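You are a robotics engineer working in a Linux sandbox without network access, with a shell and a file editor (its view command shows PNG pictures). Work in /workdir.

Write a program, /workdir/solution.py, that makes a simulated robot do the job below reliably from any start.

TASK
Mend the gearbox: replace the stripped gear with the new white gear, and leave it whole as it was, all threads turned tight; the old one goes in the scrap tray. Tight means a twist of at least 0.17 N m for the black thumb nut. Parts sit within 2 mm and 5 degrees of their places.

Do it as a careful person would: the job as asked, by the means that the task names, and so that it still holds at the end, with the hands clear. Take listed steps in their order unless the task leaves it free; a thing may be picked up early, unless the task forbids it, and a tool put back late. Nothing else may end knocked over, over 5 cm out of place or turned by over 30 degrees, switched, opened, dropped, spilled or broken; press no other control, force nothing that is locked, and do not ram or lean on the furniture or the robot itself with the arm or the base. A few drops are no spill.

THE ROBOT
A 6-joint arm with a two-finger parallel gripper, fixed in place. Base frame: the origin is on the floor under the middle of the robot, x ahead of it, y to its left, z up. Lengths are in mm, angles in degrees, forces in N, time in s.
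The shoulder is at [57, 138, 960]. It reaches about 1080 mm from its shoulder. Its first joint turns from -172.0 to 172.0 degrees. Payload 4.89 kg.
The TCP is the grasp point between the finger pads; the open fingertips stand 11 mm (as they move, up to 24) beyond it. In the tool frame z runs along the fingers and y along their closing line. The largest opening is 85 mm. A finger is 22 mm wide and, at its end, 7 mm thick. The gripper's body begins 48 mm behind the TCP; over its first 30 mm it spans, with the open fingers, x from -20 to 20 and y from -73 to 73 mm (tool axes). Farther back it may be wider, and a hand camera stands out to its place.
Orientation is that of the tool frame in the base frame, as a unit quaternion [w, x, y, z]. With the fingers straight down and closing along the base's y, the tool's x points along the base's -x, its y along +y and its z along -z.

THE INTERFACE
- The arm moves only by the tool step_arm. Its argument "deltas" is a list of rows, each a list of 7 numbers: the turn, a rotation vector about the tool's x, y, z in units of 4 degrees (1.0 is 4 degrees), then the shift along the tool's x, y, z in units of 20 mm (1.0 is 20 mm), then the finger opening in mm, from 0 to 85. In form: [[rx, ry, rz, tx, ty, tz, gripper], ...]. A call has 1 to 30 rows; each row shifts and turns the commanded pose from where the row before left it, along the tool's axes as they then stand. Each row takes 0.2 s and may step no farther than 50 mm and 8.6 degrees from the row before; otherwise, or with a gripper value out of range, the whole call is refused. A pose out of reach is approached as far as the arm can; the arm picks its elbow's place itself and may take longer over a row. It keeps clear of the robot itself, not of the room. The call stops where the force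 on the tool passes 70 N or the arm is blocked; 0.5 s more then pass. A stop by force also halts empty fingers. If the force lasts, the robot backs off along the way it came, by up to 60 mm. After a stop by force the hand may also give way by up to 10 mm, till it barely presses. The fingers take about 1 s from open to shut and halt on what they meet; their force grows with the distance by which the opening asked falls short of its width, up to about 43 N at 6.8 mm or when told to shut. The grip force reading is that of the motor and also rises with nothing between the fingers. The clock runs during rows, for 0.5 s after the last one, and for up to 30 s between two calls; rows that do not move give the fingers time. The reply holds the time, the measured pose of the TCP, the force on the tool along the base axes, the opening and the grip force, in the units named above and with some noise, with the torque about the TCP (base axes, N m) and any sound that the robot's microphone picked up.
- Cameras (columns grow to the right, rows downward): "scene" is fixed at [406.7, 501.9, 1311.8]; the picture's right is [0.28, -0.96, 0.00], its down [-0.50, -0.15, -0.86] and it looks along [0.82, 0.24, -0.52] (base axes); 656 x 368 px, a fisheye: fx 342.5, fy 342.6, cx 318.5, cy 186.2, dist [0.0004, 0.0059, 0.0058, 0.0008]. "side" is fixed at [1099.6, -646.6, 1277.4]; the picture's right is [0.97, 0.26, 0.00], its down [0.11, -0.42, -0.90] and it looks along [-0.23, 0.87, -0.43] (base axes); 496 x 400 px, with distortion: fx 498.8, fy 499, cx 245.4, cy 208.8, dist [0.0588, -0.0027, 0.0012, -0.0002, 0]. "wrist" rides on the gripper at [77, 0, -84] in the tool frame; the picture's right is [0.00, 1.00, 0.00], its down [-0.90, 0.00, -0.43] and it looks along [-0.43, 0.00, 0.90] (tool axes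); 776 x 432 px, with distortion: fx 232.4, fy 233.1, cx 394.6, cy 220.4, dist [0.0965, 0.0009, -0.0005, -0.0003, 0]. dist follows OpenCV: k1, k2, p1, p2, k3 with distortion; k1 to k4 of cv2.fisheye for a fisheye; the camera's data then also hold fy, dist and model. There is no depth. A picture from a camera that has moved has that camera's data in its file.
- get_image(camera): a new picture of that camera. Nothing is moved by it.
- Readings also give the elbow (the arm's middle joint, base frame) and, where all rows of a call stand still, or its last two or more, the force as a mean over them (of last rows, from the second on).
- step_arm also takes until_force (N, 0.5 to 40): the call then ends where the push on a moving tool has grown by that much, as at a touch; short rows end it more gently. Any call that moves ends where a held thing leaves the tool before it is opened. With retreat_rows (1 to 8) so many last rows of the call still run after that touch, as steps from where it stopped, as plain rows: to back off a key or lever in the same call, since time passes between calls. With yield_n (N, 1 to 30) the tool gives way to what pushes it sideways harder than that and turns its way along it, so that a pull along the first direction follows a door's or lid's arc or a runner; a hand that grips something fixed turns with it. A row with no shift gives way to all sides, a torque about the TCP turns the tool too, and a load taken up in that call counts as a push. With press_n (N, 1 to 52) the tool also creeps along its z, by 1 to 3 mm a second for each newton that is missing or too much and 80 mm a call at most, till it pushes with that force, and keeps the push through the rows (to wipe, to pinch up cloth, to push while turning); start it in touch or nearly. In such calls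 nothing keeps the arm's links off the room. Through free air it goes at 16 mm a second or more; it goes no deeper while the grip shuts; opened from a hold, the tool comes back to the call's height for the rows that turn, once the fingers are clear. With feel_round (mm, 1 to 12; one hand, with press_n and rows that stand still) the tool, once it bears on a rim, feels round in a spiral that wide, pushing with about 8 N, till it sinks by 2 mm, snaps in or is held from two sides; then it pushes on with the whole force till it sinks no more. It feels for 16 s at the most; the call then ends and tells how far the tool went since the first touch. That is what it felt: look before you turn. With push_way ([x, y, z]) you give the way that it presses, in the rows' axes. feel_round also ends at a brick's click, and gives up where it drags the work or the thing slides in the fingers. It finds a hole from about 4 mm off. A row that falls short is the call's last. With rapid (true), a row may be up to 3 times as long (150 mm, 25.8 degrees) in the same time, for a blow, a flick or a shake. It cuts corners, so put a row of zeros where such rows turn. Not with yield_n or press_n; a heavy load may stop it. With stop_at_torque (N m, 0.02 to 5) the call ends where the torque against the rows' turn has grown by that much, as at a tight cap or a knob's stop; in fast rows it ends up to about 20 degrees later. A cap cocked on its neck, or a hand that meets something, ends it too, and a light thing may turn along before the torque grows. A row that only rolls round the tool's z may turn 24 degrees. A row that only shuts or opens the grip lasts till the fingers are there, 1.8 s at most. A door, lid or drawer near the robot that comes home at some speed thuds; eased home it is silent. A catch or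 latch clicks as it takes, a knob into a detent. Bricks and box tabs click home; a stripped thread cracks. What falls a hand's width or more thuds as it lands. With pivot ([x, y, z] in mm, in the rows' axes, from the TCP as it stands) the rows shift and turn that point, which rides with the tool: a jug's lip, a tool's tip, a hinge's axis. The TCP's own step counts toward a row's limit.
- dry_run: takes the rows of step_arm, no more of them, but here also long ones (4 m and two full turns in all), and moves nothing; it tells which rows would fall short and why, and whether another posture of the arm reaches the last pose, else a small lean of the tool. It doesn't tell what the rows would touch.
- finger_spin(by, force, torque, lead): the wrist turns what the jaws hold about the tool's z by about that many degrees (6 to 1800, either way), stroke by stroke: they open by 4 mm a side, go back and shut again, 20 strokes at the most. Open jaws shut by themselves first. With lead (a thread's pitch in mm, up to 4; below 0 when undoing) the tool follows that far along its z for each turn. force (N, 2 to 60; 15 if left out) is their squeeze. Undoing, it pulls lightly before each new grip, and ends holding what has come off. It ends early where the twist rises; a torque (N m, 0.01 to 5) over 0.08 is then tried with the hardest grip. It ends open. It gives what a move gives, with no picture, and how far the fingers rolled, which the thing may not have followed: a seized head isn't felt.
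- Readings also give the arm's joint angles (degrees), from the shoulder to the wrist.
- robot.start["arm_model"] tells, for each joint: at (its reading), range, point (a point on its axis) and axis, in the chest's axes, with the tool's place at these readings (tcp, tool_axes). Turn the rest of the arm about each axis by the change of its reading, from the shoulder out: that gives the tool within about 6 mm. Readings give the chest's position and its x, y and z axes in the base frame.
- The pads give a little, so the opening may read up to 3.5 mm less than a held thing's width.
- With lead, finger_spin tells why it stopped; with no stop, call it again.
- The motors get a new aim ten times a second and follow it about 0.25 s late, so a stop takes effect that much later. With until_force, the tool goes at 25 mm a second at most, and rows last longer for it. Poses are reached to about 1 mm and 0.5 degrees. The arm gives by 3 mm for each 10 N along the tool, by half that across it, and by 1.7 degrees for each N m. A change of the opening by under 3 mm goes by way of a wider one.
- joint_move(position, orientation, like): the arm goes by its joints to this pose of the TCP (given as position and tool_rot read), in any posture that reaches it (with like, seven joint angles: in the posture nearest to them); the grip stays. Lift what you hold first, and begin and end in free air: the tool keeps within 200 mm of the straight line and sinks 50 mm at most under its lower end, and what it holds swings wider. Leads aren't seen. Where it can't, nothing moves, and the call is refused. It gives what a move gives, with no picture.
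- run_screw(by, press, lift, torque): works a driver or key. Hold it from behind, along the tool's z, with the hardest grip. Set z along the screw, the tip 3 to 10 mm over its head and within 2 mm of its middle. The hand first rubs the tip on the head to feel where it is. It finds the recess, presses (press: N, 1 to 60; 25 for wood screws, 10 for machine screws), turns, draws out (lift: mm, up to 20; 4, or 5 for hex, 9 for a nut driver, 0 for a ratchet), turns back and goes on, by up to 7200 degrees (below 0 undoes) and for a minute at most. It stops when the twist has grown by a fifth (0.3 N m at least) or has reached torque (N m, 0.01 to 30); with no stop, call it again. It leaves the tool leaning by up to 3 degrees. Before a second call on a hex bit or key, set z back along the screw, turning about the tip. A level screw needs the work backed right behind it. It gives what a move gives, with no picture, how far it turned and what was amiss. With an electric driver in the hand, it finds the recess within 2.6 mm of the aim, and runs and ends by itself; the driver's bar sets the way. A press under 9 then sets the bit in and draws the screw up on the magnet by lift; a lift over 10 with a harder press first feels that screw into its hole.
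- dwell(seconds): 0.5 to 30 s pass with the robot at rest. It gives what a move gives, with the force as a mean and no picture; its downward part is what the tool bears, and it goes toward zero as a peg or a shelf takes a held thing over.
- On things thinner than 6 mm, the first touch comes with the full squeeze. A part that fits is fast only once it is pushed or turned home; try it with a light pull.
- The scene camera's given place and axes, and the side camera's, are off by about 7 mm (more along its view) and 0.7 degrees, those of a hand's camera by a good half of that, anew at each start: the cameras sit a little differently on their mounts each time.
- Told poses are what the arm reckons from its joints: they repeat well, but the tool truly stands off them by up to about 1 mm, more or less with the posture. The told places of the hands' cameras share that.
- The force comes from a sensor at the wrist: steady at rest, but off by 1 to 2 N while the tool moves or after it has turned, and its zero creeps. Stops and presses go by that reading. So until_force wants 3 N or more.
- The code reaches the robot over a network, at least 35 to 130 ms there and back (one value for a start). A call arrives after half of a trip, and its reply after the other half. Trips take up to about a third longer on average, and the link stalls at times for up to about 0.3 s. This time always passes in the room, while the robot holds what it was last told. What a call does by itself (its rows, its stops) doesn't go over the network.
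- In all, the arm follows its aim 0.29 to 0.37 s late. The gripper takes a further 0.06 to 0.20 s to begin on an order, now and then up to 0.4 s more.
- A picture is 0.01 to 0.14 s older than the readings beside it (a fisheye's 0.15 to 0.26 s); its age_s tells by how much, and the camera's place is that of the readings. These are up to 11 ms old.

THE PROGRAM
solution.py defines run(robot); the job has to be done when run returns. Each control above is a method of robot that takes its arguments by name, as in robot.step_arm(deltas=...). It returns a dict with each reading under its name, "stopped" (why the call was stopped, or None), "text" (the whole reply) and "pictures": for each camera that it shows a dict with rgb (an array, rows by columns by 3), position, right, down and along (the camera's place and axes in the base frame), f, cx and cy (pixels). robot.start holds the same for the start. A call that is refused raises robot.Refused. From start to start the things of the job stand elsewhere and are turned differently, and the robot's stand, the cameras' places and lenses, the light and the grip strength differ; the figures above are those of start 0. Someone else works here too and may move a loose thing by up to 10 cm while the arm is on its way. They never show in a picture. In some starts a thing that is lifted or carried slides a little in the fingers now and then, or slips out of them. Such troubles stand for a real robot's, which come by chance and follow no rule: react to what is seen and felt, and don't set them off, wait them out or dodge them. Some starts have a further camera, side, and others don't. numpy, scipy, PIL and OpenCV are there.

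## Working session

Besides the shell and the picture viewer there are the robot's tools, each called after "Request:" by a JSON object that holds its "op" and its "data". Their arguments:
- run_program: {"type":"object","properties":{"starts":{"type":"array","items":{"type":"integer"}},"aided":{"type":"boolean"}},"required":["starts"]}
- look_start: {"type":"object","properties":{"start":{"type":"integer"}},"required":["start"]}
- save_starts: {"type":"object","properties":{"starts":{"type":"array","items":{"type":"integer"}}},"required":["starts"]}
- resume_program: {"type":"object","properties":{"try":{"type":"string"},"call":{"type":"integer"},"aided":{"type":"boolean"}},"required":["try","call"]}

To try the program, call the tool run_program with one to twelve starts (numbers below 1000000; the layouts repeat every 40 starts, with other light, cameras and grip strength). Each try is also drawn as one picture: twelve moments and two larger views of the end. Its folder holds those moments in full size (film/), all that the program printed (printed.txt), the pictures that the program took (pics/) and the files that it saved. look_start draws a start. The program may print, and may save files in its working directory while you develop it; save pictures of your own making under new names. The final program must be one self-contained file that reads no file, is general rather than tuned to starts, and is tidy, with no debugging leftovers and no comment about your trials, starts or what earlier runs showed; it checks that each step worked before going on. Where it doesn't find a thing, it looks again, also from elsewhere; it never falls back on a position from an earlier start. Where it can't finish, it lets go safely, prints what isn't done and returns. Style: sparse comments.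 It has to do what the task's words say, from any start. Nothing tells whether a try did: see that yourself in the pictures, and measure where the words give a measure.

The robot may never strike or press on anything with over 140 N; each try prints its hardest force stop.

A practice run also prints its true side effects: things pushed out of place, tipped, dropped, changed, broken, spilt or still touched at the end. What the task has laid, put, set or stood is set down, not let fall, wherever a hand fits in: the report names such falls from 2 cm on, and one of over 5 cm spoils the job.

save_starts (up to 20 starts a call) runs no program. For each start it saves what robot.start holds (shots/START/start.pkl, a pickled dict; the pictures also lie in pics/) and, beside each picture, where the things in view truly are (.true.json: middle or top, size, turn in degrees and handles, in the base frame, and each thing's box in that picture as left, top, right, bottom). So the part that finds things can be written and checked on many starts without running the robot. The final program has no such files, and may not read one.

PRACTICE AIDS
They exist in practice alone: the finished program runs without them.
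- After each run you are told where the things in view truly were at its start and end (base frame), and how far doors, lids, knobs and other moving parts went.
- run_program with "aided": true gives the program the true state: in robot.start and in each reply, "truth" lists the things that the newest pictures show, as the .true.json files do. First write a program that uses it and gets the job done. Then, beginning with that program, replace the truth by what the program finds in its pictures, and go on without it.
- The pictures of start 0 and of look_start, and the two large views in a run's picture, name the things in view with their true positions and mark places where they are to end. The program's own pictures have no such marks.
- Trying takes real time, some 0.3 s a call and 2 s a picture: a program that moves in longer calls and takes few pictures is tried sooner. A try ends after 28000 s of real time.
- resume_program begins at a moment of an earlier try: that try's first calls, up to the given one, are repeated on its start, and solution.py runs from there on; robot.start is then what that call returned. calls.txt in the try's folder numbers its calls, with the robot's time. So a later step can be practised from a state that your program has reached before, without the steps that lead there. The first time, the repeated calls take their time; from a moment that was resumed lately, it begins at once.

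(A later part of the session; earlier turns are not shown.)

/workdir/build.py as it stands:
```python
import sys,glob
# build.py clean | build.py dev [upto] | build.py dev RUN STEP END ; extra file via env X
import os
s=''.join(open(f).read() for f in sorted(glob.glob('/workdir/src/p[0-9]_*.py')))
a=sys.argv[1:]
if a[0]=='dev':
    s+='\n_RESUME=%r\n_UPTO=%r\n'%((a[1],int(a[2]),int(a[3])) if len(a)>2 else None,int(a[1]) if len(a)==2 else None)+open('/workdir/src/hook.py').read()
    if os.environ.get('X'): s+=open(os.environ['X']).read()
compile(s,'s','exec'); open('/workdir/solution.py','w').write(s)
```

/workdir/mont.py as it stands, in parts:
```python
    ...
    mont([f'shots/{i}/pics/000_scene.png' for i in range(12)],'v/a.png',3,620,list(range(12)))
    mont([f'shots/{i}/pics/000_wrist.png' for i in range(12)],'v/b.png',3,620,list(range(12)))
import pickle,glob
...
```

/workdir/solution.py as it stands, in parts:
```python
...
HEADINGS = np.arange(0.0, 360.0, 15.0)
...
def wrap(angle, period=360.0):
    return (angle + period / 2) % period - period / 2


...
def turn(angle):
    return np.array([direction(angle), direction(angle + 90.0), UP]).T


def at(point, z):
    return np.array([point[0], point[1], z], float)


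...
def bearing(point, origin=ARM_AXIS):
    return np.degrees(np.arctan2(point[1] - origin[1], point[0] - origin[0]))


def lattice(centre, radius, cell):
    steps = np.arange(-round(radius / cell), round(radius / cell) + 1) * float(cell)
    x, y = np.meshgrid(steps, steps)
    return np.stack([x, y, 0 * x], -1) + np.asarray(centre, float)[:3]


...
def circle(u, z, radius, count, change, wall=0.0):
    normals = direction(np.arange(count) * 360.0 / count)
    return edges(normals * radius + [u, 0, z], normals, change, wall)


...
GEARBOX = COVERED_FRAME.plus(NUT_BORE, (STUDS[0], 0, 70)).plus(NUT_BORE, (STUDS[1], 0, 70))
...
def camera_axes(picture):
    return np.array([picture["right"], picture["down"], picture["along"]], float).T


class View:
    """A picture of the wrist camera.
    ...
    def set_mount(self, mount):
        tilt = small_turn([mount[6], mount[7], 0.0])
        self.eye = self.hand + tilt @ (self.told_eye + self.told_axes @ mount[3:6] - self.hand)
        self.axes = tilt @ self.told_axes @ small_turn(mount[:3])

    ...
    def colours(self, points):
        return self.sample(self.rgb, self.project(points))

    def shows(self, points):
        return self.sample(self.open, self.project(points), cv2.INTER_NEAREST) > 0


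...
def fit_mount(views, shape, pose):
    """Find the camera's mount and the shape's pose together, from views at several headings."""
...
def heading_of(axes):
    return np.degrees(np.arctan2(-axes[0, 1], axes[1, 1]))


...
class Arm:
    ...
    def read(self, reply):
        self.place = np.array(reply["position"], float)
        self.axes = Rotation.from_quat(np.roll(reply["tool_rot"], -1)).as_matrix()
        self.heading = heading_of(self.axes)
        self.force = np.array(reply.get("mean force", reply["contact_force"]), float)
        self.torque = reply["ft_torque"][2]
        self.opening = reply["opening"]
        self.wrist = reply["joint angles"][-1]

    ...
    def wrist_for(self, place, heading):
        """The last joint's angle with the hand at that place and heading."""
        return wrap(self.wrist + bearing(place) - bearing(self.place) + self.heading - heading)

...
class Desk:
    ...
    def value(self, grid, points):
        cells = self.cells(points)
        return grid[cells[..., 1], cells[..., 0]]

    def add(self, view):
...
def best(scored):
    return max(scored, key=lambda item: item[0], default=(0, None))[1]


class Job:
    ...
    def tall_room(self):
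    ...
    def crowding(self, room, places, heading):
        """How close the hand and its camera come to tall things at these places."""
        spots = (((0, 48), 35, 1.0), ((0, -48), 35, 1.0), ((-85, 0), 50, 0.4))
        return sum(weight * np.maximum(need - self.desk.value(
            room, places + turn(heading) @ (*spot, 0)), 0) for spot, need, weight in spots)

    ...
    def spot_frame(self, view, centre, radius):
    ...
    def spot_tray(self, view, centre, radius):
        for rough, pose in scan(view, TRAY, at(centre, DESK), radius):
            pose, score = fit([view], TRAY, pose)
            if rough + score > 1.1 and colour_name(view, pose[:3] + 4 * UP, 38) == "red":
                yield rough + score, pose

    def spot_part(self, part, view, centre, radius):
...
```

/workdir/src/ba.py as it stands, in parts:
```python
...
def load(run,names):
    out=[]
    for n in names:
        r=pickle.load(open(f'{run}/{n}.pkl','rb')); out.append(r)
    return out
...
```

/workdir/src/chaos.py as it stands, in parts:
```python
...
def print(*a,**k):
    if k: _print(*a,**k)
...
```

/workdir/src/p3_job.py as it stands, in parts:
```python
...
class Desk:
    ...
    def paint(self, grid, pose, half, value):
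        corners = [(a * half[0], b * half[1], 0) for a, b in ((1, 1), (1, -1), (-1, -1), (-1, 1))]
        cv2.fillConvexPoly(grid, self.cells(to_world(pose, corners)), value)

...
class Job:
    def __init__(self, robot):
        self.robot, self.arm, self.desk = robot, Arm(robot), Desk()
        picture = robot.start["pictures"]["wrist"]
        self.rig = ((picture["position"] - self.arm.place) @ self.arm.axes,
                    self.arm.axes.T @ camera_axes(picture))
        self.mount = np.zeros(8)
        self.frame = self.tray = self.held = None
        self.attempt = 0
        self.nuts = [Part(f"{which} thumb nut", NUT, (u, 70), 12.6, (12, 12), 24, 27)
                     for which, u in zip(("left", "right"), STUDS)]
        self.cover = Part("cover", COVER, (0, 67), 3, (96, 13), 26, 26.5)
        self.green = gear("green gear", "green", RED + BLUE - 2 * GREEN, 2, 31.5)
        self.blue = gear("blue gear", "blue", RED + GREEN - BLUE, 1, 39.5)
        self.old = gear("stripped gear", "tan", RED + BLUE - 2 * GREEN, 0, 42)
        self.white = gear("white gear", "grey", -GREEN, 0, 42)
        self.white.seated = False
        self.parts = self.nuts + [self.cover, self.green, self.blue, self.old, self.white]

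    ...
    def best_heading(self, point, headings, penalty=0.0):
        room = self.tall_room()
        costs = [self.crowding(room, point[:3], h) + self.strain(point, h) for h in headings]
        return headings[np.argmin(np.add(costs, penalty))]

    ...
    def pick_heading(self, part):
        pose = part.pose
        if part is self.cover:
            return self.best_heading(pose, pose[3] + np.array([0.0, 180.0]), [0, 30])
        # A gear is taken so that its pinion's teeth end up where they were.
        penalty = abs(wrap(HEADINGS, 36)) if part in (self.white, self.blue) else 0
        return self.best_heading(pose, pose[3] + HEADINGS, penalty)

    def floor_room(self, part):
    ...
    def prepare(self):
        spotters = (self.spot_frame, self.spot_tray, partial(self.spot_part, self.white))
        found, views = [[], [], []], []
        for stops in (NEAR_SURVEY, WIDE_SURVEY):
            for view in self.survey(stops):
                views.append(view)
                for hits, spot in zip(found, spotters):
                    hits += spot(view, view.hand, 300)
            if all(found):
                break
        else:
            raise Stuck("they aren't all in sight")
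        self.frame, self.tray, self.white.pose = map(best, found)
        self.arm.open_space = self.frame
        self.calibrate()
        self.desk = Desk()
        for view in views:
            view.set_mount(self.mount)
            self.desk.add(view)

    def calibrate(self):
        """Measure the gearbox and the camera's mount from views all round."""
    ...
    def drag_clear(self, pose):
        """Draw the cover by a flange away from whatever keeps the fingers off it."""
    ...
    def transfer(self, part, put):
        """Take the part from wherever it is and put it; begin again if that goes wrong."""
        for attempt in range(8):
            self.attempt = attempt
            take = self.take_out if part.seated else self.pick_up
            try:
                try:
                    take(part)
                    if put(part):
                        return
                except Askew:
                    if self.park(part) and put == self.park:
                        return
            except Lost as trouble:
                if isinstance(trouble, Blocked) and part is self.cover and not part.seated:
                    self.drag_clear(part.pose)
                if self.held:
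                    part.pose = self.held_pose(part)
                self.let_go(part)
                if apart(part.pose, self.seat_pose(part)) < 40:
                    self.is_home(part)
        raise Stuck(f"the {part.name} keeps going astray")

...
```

View /tmp/rec.png

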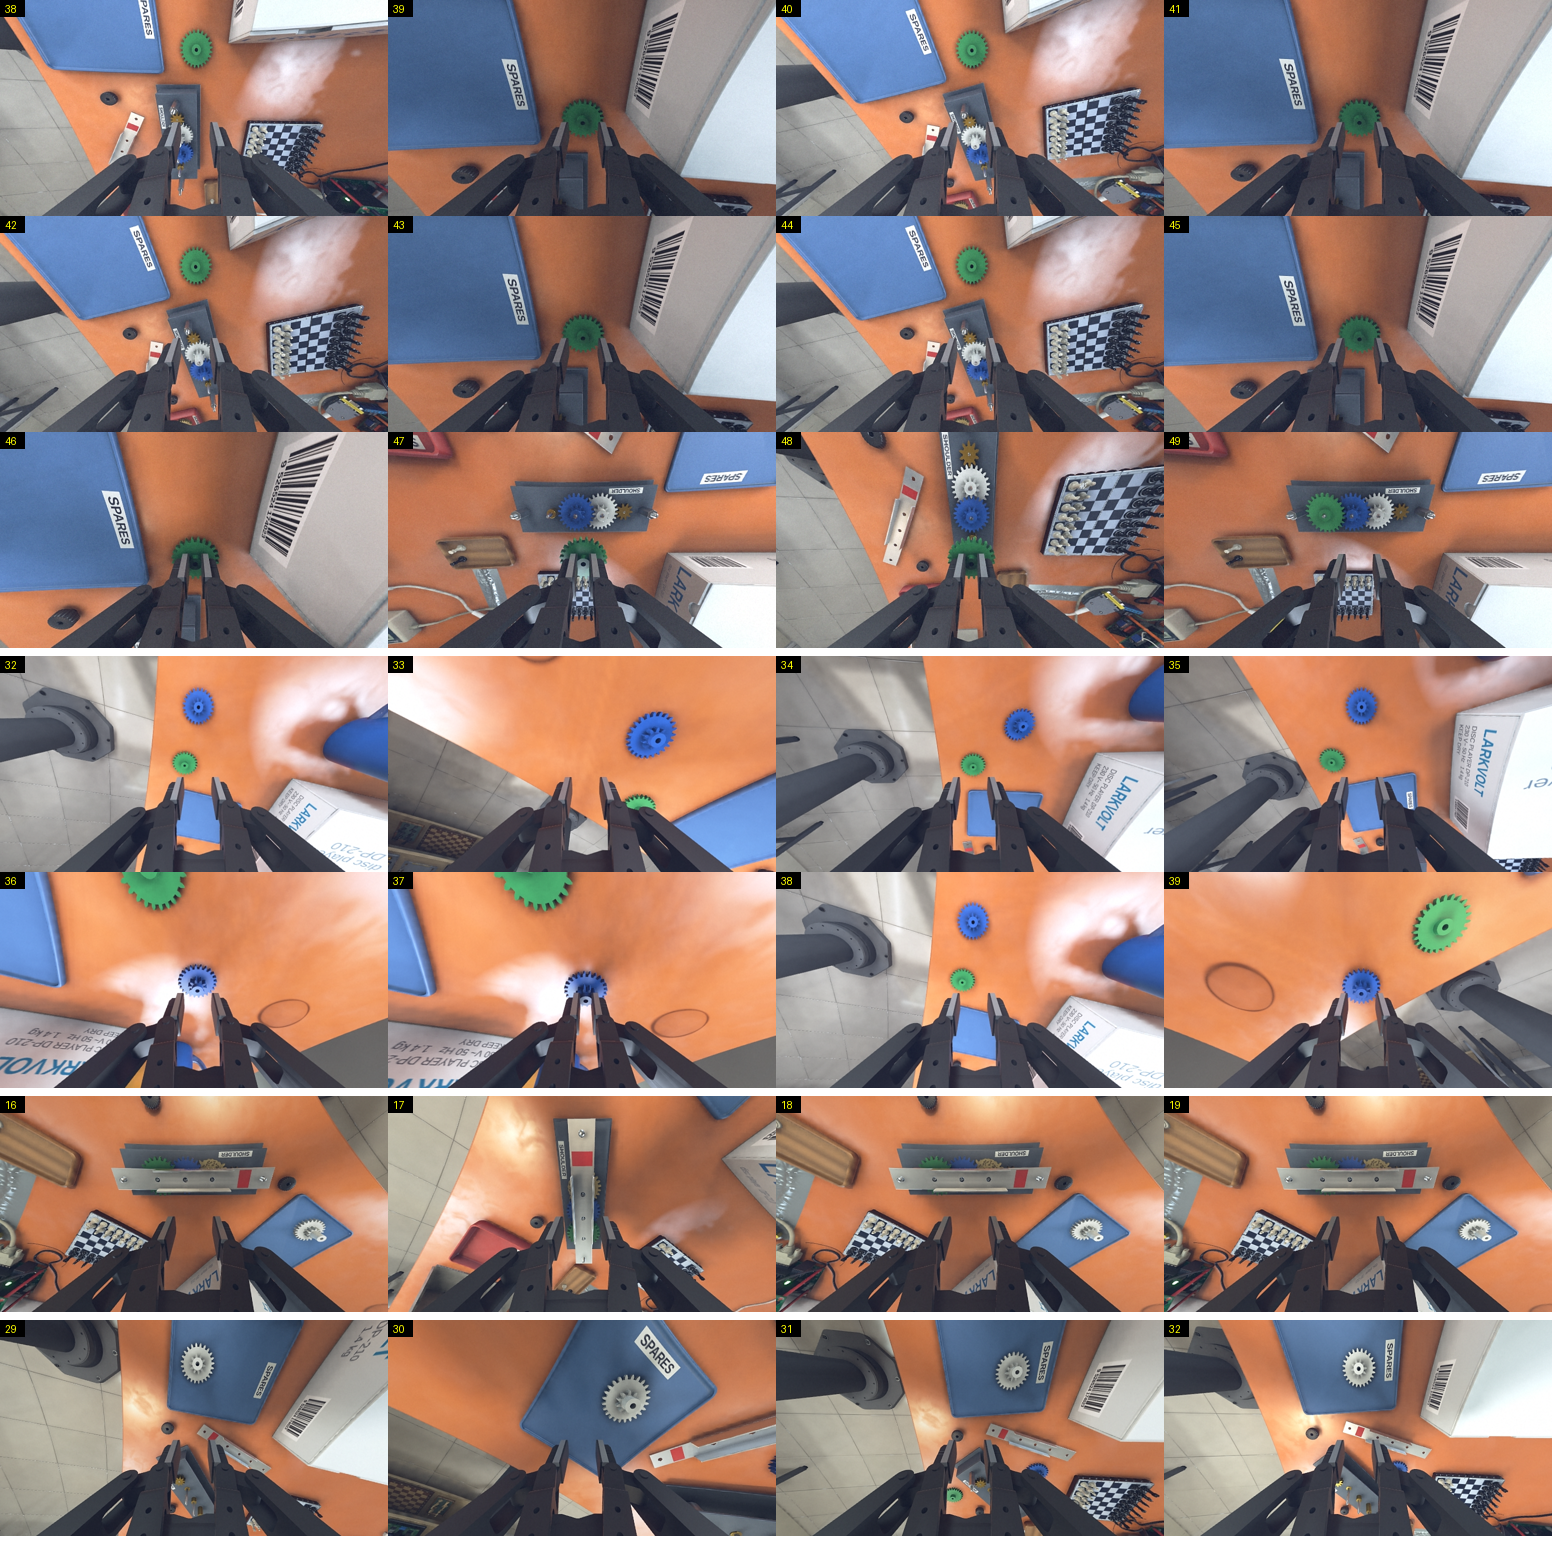

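```bash
cd /workdir && cat > /tmp/map163.py <<'E'
import glob, json, pickle, sys
from PIL import Image
exec(open('/workdir/solution.py').read())
np.set_printoptions(suppress=True,precision=1,linewidth=200)
class R: start=pickle.load(open('/workdir/shots/0/start.pkl','rb'))
run='runs/058_start163'
j=Job(R)
fs=sorted(f for f in glob.glob(f'{run}/pics/*_wrist.png') if not f.endswith('000_wrist.png'))
def meta(f):
    p=json.load(open(f[:-3]+'json')); ax=camera_axes(p)@j.rig[1].T
    return p, np.array(p['position'])-ax@np.array([77,0,-84.])
def get(f,op,m=np.zeros(8)):
    p,h=meta(f); p['rgb']=np.array(Image.open(f).convert('RGB'))
    return View(p,h,op,(np.array([77,0,-84.]),j.rig[1]),m)
v=get(fs[4],85); c=list(j.spot_frame(v,v.hand,120))
m,j.frame,s=fit_mount([get(f,85) for f in fs[5:12]],GEARBOX,c[0][1])
j.tray=np.array([837,199,750,-43.])
vs=[get(f,85,m) for f in fs[:4]]
for v in vs: j.desk.add(v)
for i in (39,41,43,45,46):
    w=get(fs[i],30,m); print(i,w.hand,heading_of(w.hand_axes))
g=w.hand; hd=heading_of(w.hand_axes)
j.green.pose=np.r_[g[:2],750,hd]; j.green.seated=False
room=j.tall_room()
print([(int(h),round(float(j.crowding(room,at(g,750),h)))) for h in hd+HEADINGS])
pts=lattice(at(g,750),200,1)[::-1]
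tiles=[]
for v in (vs[0],vs[1],vs[2],get(fs[38],30,m)):
    tiles.append(np.clip(v.colours(pts),0,255)*v.shows(pts)[...,None])
tiles.append(np.stack([j.desk.value(j.desk.bare,pts)*200,j.desk.value(j.desk.low,pts)*120,0*pts[...,0]],-1))
tiles.append(np.repeat(np.clip(j.desk.value(room,pts)*4,0,255)[...,None],3,2))
out=[]
for t in tiles:
    t=np.ascontiguousarray(t.astype(np.uint8))
    for sp in ((0,0),(0,48),(0,-48),(0,65),(0,-65),(-85,0)):
        q=turn(hd)@(*sp,0); cv2.circle(t,(int(200+q[0]),int(200-q[1])),3,(0,255,255),-1)
    out.append(t)
Image.fromarray(np.vstack([np.hstack(out[:3]),np.hstack(out[3:])])).save('/tmp/map.png')
E
python /tmp/map163.py; python - <<'E'
import json,glob
for f in glob.glob('/workdir/shots/3/pics/*.true.json'):
    d=json.load(open(f))
    for t in (d if isinstance(d,list) else d.get('things',[])):
        if 'carton' in t['name'] or 'box' in t['name']: print(t)
E
```

```text
39 [656.3 581.1 799.7] -44.30412652381695
41 [656.1 580.8 800.1] -44.263299874446446
43 [656.9 580.4 800.2] -44.0892615597866
45 [655.3 580.8 799.8] -44.45781017054918
46 [655.7 580.5 782.2] -43.95154316413658
[(-43, 18), (-28, 21), (-13, 40), (1, 48), (16, 47), (31, 46), (46, 45), (61, 34), (76, 42), (91, 43), (106, 43), (121, 35), (136, 38), (151, 37), (166, 39), (181, 31), (196, 28), (211, 36), (226, 49), (241, 47), (256, 47), (271, 43), (286, 38), (301, 22)]
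{'name': 'gearbox frame', 'centre': [748.0, 446.0, 788.0], 'size': [216.0, 80.0, 76.0], 'yaw': -44.0, 'tilt': 0, 'foot_top_z': [750.0, 826.0], 'box': [564, 194, 752, 309]}
{'name': 'gearbox cover', 'centre': [748.0, 446.0, 824.0], 'size': [192.0, 26.0, 14.0], 'yaw': -44.0, 'tilt': 0, 'foot_top_z': [817.0, 831.0], 'box': [606, 229, 770, 314]}
{'name': 'gearbox frame', 'centre': [748.0, 446.0, 788.0], 'size': [216.0, 80.0, 76.0], 'yaw': -44.0, 'tilt': 0, 'foot_top_z': [750.0, 826.0], 'box': [151, 246, 244, 299]}
{'name': 'gearbox cover', 'centre': [748.0, 446.0, 824.0], 'size': [192.0, 26.0, 14.0], 'yaw': -44.0, 'tilt': 0, 'foot_top_z': [817.0, 831.0], 'box': [163, 241, 232, 265]}
{'name': 'gearbox frame', 'centre': [748.0, 446.0, 788.0], 'size': [216.0, 80.0, 76.0], 'yaw': -44.0, 'tilt': 0, 'foot_top_z': [750.0, 826.0], 'box': [481, 141, 540, 182]}
{'name': 'gearbox cover', 'centre': [748.0, 446.0, 824.0], 'size': [192.0, 26.0, 14.0], 'yaw': -44.0, 'tilt': 0, 'foot_top_z': [817.0, 831.0], 'box': [492, 139, 542, 161]}
```

View /tmp/map.png

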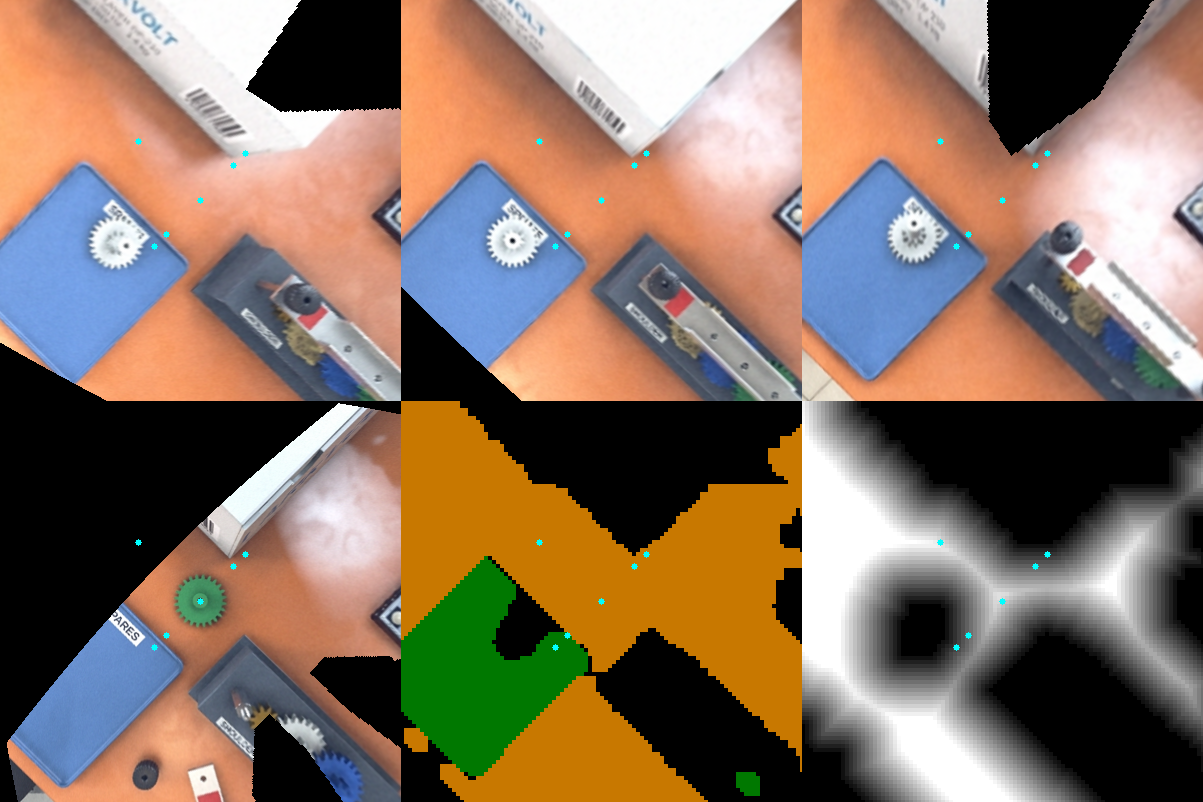

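```bash
cd /workdir && cmp solution.py final_candidate_5.py && echo same
cat > /tmp/maps.py <<'E'
import glob, json, pickle, sys, os
from multiprocessing import Pool
from PIL import Image
exec(open('/workdir/final_candidate_5.py').read())
class R: start=pickle.load(open('/workdir/shots/0/start.pkl','rb'))
def one(run):
    cv2.setNumThreads(1)
    j=Job(R)
    fs=sorted(f for f in glob.glob(f'{run}/pics/*_wrist.png') if not f.endswith('000_wrist.png'))
    def meta(f):
        p=json.load(open(f[:-3]+'json')); ax=camera_axes(p)@j.rig[1].T
        return p, np.array(p['position'])-ax@np.array([77,0,-84.])
    def get(f,op,m=np.zeros(8)):
        p,h=meta(f); p['rgb']=np.array(Image.open(f).convert('RGB'))
        return View(p,h,op,(np.array([77,0,-84.]),j.rig[1]),m)
    k=next(i for i,f in enumerate(fs) if min(abs(meta(f)[1][2]-z) for z in (870,865,940))<2)
    v=get(fs[k-1],85); c=list(j.spot_frame(v,v.hand,120))
    m,frame,s=fit_mount([get(f,85) for f in fs[k:k+7]],GEARBOX,c[0][1])
    vs=[get(f,85,m) for f in fs[:4]]
    tray=best([x for v in vs for x in j.spot_tray(v,v.hand,300)])
    white=best([x for v in vs for x in j.spot_part(j.white,v,v.hand,300)])
    for v in vs: j.desk.add(v)
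    return run[5:],dict(frame=frame,tray=tray,white=white,bare=j.desk.bare,low=j.desk.low)
runs=sorted(sum([glob.glob(f'runs/{n}_*') for n in ('051','053','054','058')],[]))
with Pool(2) as P: out=dict(P.map(one,runs))
pickle.dump(out,open('/tmp/maps.pkl','wb')); print(len(out))
E
timeout 570 python /tmp/maps.py
```

```text
same
48
```

```bash
cd /workdir && python - <<'E'
s=open('/tmp/parksim.py').read()
s=s.replace("        tall=j.tall_room()\n","        if pl is None: return None\n        tall=j.tall_room()\n")
s=s.replace("with Pool(2) as P: rows=np.array(P.map(one,list(M)))","with Pool(2) as P: rows=P.map(one,list(M))\nprint('needs wide survey:',[n for n,r in zip(M,rows) if r is None])\nM=[n for n,r in zip(M,rows) if r is not None]; rows=np.array([r for r in rows if r is not None])")
open('/tmp/parksim.py','w').write(s)
E
V=1 python /tmp/parksim.py solution.py; for w in 15 30; do echo == $w; python /tmp/parksim.py solution.py "- 6 * self.crowding" "- $w * self.crowding"; done
```

```text
needs wide survey: ['051_start141']
136  99 s 34 c126 f 30  | 121 s 31 c 45 f 34  | 349 s 39 c123 f 42  | 234 s 31 c  0 f 19  | 477 s 37 c124 f 22 
137 168 s 37 c 59 f 33  | 128 s 37 c 65 f 28  | 395 s 65 c133 f 61  | 153 s 37 c 55 f 24  | 229 s 31 c102 f 20 
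138  83 s 34 c 88 f 20  | 108 s 28 c  0 f 18  | 403 s 34 c106 f 63  | 392 s 85 c115 f 19  | 553 s 37 c104 f 22 
139 105 s 37 c 42 f 30  | 127 s 36 c 85 f 40  | 140 s 32 c 53 f 57  | 172 s 34 c 51 f 18  | 371 s 43 c 58 f 34 
140  87 s 37 c 59 f 22  |  97 s 39 c  0 f 31  | 395 s 34 c112 f 60  | 177 s 20 c 48 f 17  | 358 s 88 c106 f 20 
142  77 s 39 c 56 f 33  | 223 s 34 c 50 f 39  | 459 s 87 c109 f 46  |  97 s 31 c  0 f 19  | 217 s 39 c 81 f 19 
143 126 s 20 c102 f 25  | 116 s 31 c 42 f 19  | 369 s 45 c104 f 49  | 505 s 39 c122 f 30  | 578 s 37 c132 f 32 
144 102 s 42 c 78 f 32  | 114 s 35 c 59 f 48  | 371 s 74 c115 f 43  | 168 s 34 c 78 f 25  | 164 s 22 c 56 f 22 
145  98 s 37 c 54 f 31  | 135 s 34 c 34 f 40  | 105 s 16 c 48 f 41  | 185 s 23 c 82 f 19  | 175 s 36 c 20 f 18 
146  72 s 48 c123 f 27  |  84 s 34 c 17 f 20  | 413 s 51 c143 f 44  |  97 s 34 c  0 f 18  | 185 s 29 c104 f 19 
147 100 s 46 c 73 f 34  |  97 s 41 c 43 f 32  | 137 s 35 c 53 f 49  |  98 s 42 c  0 f 24  | 290 s 37 c 62 f 21 
148  70 s 37 c 90 f 25  | 107 s 34 c 85 f 45  | 137 s 50 c 50 f 52  | 159 s 44 c 51 f 20  | 293 s 42 c 92 f 19 
149  94 s 54 c101 f 34  |  97 s 41 c 95 f 33  | 408 s106 c 67 f 57  | 184 s 42 c 93 f 25  | 199 s 70 c123 f 18 
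150 121 s 30 c 87 f 20  | 110 s 35 c 66 f 42  | 136 s 34 c 69 f 57  | 134 s 35 c 36 f 20  | 373 s 73 c140 f 33 
151  73 s 39 c 90 f 22  |  98 s 34 c 73 f 37  | 132 s 37 c 63 f 63  | 163 s 64 c 65 f 22  | 180 s 22 c 88 f 20 
152  75 s 54 c 54 f 24  | 115 s 36 c 50 f 28  | 106 s 16 c 41 f 43  | 149 s 36 c  0 f 26  | 298 s 37 c 62 f 20 
153  73 s 48 c 70 f 27  | 148 s 40 c 90 f 31  | 165 s 51 c 66 f 38  | 105 s 40 c 53 f 29  |  99 s 43 c  0 f 22 
154  99 s 61 c 67 f 40  | 127 s 36 c 82 f 48  | 156 s 30 c 37 f 28  | 223 s 31 c 97 f 20  | 413 s 73 c130 f 34 
155 126 s 37 c 70 f 30  | 102 s 35 c 67 f 42  | 177 s 31 c 76 f 35  | 258 s 37 c106 f 33  | 237 s 28 c102 f 18 
156  67 s 39 c118 f 19  |  99 s 28 c 43 f 27  | 123 s 34 c 96 f 56  | 428 s 96 c127 f 33  | 228 s 39 c 35 f 19 
157  60 s 37 c106 f 19  | 116 s 37 c 45 f 32  | 119 s 31 c 76 f 60  | 223 s 39 c 98 f 24  | 399 s 50 c 98 f 33 
158  82 s 37 c 49 f 27  | 105 s 42 c 73 f 36  | 128 s 36 c 64 f 63  | 136 s 34 c 52 f 25  | 129 s 34 c 34 f 28 
159 112 s 35 c 52 f 30  | 108 s 37 c 56 f 42  | 228 s 50 c 50 f 52  | 108 s 43 c 82 f 19  | 239 s 31 c124 f 18 
124  91 s 52 c 73 f 31  |  92 s 38 c 61 f 31  | 401 s108 c 82 f 55  | 184 s 34 c 54 f 29  | 210 s 37 c 67 f 19 
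125 127 s 34 c102 f 34  |  98 s 34 c 44 f 26  | 395 s 78 c118 f 60  | 102 s 26 c101 f 26  | 476 s 39 c134 f 33 
126 153 s 31 c 47 f 40  | 137 s 35 c 50 f 26  | 374 s 82 c109 f 48  | 140 s 37 c  0 f 26  | 345 s 66 c 53 f 20 
127  93 s 37 c  0 f 36  |  90 s 34 c 42 f 18  | 349 s 39 c108 f 39  |  94 s 37 c  0 f 22  | 252 s 37 c 94 f 22 
128 108 s 42 c106 f 36  | 201 s 31 c 56 f 37  | 439 s 37 c126 f 54  | 116 s 34 c  9 f 35  | 174 s 29 c 51 f 18 
129  72 s 48 c117 f 30  |  99 s 37 c 54 f 42  | 121 s 31 c 55 f 53  | 188 s 38 c 45 f 30  | 110 s 31 c 11 f 37 
130  72 s 42 c 50 f 24  |  97 s 40 c 51 f 32  | 442 s 46 c129 f 51  | 132 s 36 c  0 f 34  | 429 s 70 c101 f 17 
131 105 s 37 c 62 f 36  | 132 s 35 c 61 f 53  | 112 s 20 c 48 f 39  | 143 s 37 c 13 f 33  | 249 s 34 c124 f 24 
132 118 s 35 c 52 f 31  | 124 s 35 c 78 f 59  | 143 s 34 c 50 f 52  | 109 s 30 c 26 f 18  | 153 s 39 c  0 f 18 
133  77 s 52 c 93 f 32  | 107 s 34 c 51 f 46  | 130 s 37 c 60 f 57  | 234 s 37 c101 f 32  | 127 s 31 c  0 f 19 
134  90 s 36 c106 f 31  | 123 s 37 c 62 f 47  | 431 s 76 c123 f 52  | 107 s 37 c 31 f 19  | 223 s 37 c101 f 22 
157  85 s 42 c 76 f 19  | 116 s 37 c 45 f 32  | 119 s 31 c 69 f 60  | 223 s 39 c 98 f 24  | 399 s 50 c 98 f 33 
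135  84 s 44 c134 f 32  |  98 s 39 c106 f 36  | 146 s 38 c 79 f 63  | 146 s 37 c 79 f 19  | 221 s 28 c 97 f 20 
160 106 s 46 c129 f 39  | 197 s 37 c 28 f 32  | 422 s 40 c123 f 31  | 207 s 50 c 65 f 20  | 215 s 22 c118 f 16 
161  85 s 38 c 78 f 27  | 124 s 35 c 80 f 33  | 146 s 34 c 78 f 57  | 173 s 48 c 78 f 20  | 365 s 37 c126 f 32 
162 100 s 38 c110 f 38  |  97 s 43 c 54 f 34  | 161 s 37 c104 f 39  | 140 s 34 c 52 f 23  | 246 s 37 c132 f 20 
163 123 s 37 c 68 f 36  | 118 s 41 c 50 f 38  | 140 s 37 c 50 f 44  | 210 s 36 c 34 f 19  | 345 s 50 c103 f 33 
164  84 s 48 c 86 f 29  | 121 s 34 c 79 f 25  | 109 s 11 c 40 f 37  | 182 s 34 c 55 f 32  | 210 s 39 c 67 f 22 
165 127 s 34 c105 f 34  |  98 s 34 c 44 f 23  | 392 s112 c 76 f 51  | 102 s 26 c 96 f 26  | 467 s 37 c123 f 34 
166 108 s 38 c 82 f 32  | 142 s 31 c 63 f 27  | 152 s 39 c 39 f 35  | 370 s 42 c133 f 33  | 360 s 76 c 61 f 34 
167  93 s 37 c  0 f 33  |  96 s 26 c 48 f 25  | 365 s 34 c118 f 41  |  93 s 37 c  0 f 19  | 242 s 31 c 79 f 20 
168 102 s 51 c100 f 33  | 103 s 34 c  4 f 38  | 156 s  9 c 42 f 36  | 478 s 37 c132 f 33  | 174 s 31 c 16 f 16 
169  78 s 54 c130 f 32  | 107 s 37 c 68 f 36  | 115 s 17 c 50 f 42  | 216 s 37 c 60 f 22  | 180 s 40 c 51 f 18 
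170  72 s 45 c 50 f 25  |  99 s 41 c 50 f 32  | 139 s 40 c 52 f 64  | 136 s 36 c  0 f 34  | 103 s 44 c 67 f 18 
dist mean [ 96. 117. 244. 187. 276.] max [168. 223. 459. 505. 578.]
side<20 [1 0 6 1 0] <28 [1 1 6 4 3] min [20. 26.  9. 20. 22.]
cam<25 [ 2  4  0 12  6] floor min [19. 18. 28. 17. 16.] in tray [0 0 0 0 0] reach [846. 852. 870. 869. 869.]
== 15
needs wide survey: ['051_start141']
dist mean [107. 134. 298. 198. 285.] max [278. 420. 459. 519. 579.]
side<20 [0 0 0 0 0] <28 [0 0 0 4 3] min [30. 31. 30. 24. 23.]
cam<25 [0 0 0 4 4] floor min [18. 18. 28. 18. 16.] in tray [0 0 0 0 0] reach [859. 866. 870. 869. 869.]
== 30
needs wide survey: ['051_start141']
dist mean [107. 144. 309. 250. 292.] max [278. 430. 459. 576. 636.]
side<20 [0 0 0 0 0] <28 [0 0 0 1 2] min [34. 31. 31. 26. 26.]
cam<25 [0 0 0 3 3] floor min [18. 18. 28. 17. 16.] in tray [0 0 0 0 2] reach [860. 866. 870. 869. 868.]
```

```bash
cd /workdir && python - <<'E'
f='src/p3_job.py'; s=open(f).read()
def rep(a,b):
    global s
    assert s.count(a)==1,a
    s=s.replace(a,b)
rep('''            view.set_mount(self.mount)
            self.desk.add(view)
''','''            view.set_mount(self.mount)
            self.desk.add(view)
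        self.desk.paint(self.desk.low, self.white.pose, np.add(self.white.half, 6), 1)
''')
rep('''        self.attempt = 0
''','''        self.attempt, self.blocked_headings = 0, []
''')
rep('''        return self.best_heading(pose, pose[3] + HEADINGS, penalty)
''','''        headings = pose[3] + HEADINGS
        for blocked in self.blocked_headings:
            penalty = penalty + 15 * (abs(wrap(headings - blocked, 180)) < 25)
        return self.best_heading(pose, headings, penalty)
''')
rep('''        for attempt in range(8):
''','''        self.blocked_headings = []
        for attempt in range(8):
''')
rep('''                if isinstance(trouble, Blocked) and part is self.cover and not part.seated:
                    self.drag_clear(part.pose)
''','''                if isinstance(trouble, Blocked) and not part.seated:
                    self.blocked_headings.append(self.arm.heading)
                    if part is self.cover:
                        self.drag_clear(part.pose)
''')
open(f,'w').write(s)
E
python build.py clean && diff final_candidate_5.py solution.py
cat > /tmp/picksim.py <<'E'
import pickle,sys
exec(open('/workdir/solution.py').read())
class R: start=pickle.load(open('/workdir/shots/0/start.pkl','rb'))
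M=pickle.load(open('/tmp/maps.pkl','rb')); P=pickle.load(open('/tmp/parks.pkl','rb'))
def clearance(j,d,pos,h):
    low=d['low'].copy(); j.desk.paint(low,d['white'],(38,38),1); j.desk.paint(low,j.tray,(64,64),1)
    low=cv2.morphologyEx(low,cv2.MORPH_CLOSE,np.ones((5,5))); j.desk.paint(low,j.frame,(108,40),0)
    room=j.desk.room(low)
    return int(min(j.desk.value(room,pos[:3]+turn(h)@(0,v,0)) for v in (-48,48)))
res=[]
for name,rows in P.items():
    d=M[name]; out=[]
    for fix in (0,1):
        j=Job(R); j.frame,j.tray,j.white.pose=d['frame'],d['tray'],d['white']
        j.desk.bare,j.desk.low=d['bare'].copy(),d['low'].copy()
        if fix: j.desk.paint(j.desk.low,j.white.pose,np.add(j.white.half,6),1)
        parts=j.nuts+[j.cover,j.green,j.blue]
        for p,r in zip(parts,rows): p.seated=False; p.pose=r[6:]
        j.white.seated=True; o=[]
        for p in parts[::-1]:
            if p is not j.cover:
                h0=bearing(j.frame,p.pose); j.arm.wrist=j.arm.wrist_for(p.pose,h0); j.arm.place=p.pose[:3]; j.arm.heading=h0
                h=j.pick_heading(p); o.append(clearance(j,d,p.pose,h))
                if '163' in name and p is j.green:
                    seq=[]
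                    for _ in range(4):
                        g=j.pick_heading(p); seq.append((round(float(wrap(g))),clearance(j,d,p.pose,g))); j.blocked_headings.append(g)
                    j.blocked_headings=[]; print('163 green fix',fix,p.pose.round(),seq)
            p.seated=True
        out.append(o)
    res.append(out)
    if out[0]!=out[1] and min(out[0]+out[1])<28: print(name,out)
res=np.array(res); print('under 20 before/after',(res[:,0]<20).sum(),(res[:,1]<20).sum(),'min',res[:,0].min(),res[:,1].min())
E
python /tmp/parksim.py solution.py >/dev/null; python /tmp/picksim.py
```

```text
698c698
<         self.attempt = 0
---
>         self.attempt, self.blocked_headings = 0, []
757c757,760
<         return self.best_heading(pose, pose[3] + HEADINGS, penalty)
---
>         headings = pose[3] + HEADINGS
>         for blocked in self.blocked_headings:
>             penalty = penalty + 15 * (abs(wrap(headings - blocked, 180)) < 25)
>         return self.best_heading(pose, headings, penalty)
917a921
>         self.desk.paint(self.desk.low, self.white.pose, np.add(self.white.half, 6), 1)
1362a1367
>         self.blocked_headings = []
1375,1376c1380,1383
<                 if isinstance(trouble, Blocked) and part is self.cover and not part.seated:
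<                     self.drag_clear(part.pose)
---
>                 if isinstance(trouble, Blocked) and not part.seated:
>                     self.blocked_headings.append(self.arm.heading)
>                     if part is self.cover:
>                         self.drag_clear(part.pose)
053_start151 [[22, 69, 32, 40], [22, 69, 32, 47]]
058_start160 [[22, 37, 36, 56], [22, 34, 36, 56]]
163 green fix 0 [655. 581. 750. 301.] [(-44, 20), (-44, 20), (61, 8), (-14, 12)]
163 green fix 1 [655. 581. 750. 301.] [(-59, 32), (-29, 12), (-59, 32), (-89, 32)]
058_start163 [[50, 20, 49, 36], [50, 32, 49, 36]]
under 20 before/after 0 0 min 20 22
```

```bash
cd /workdir && cp solution.py final_candidate_6.py && awk 'length>100' solution.py | wc -l
```

```text
0
```

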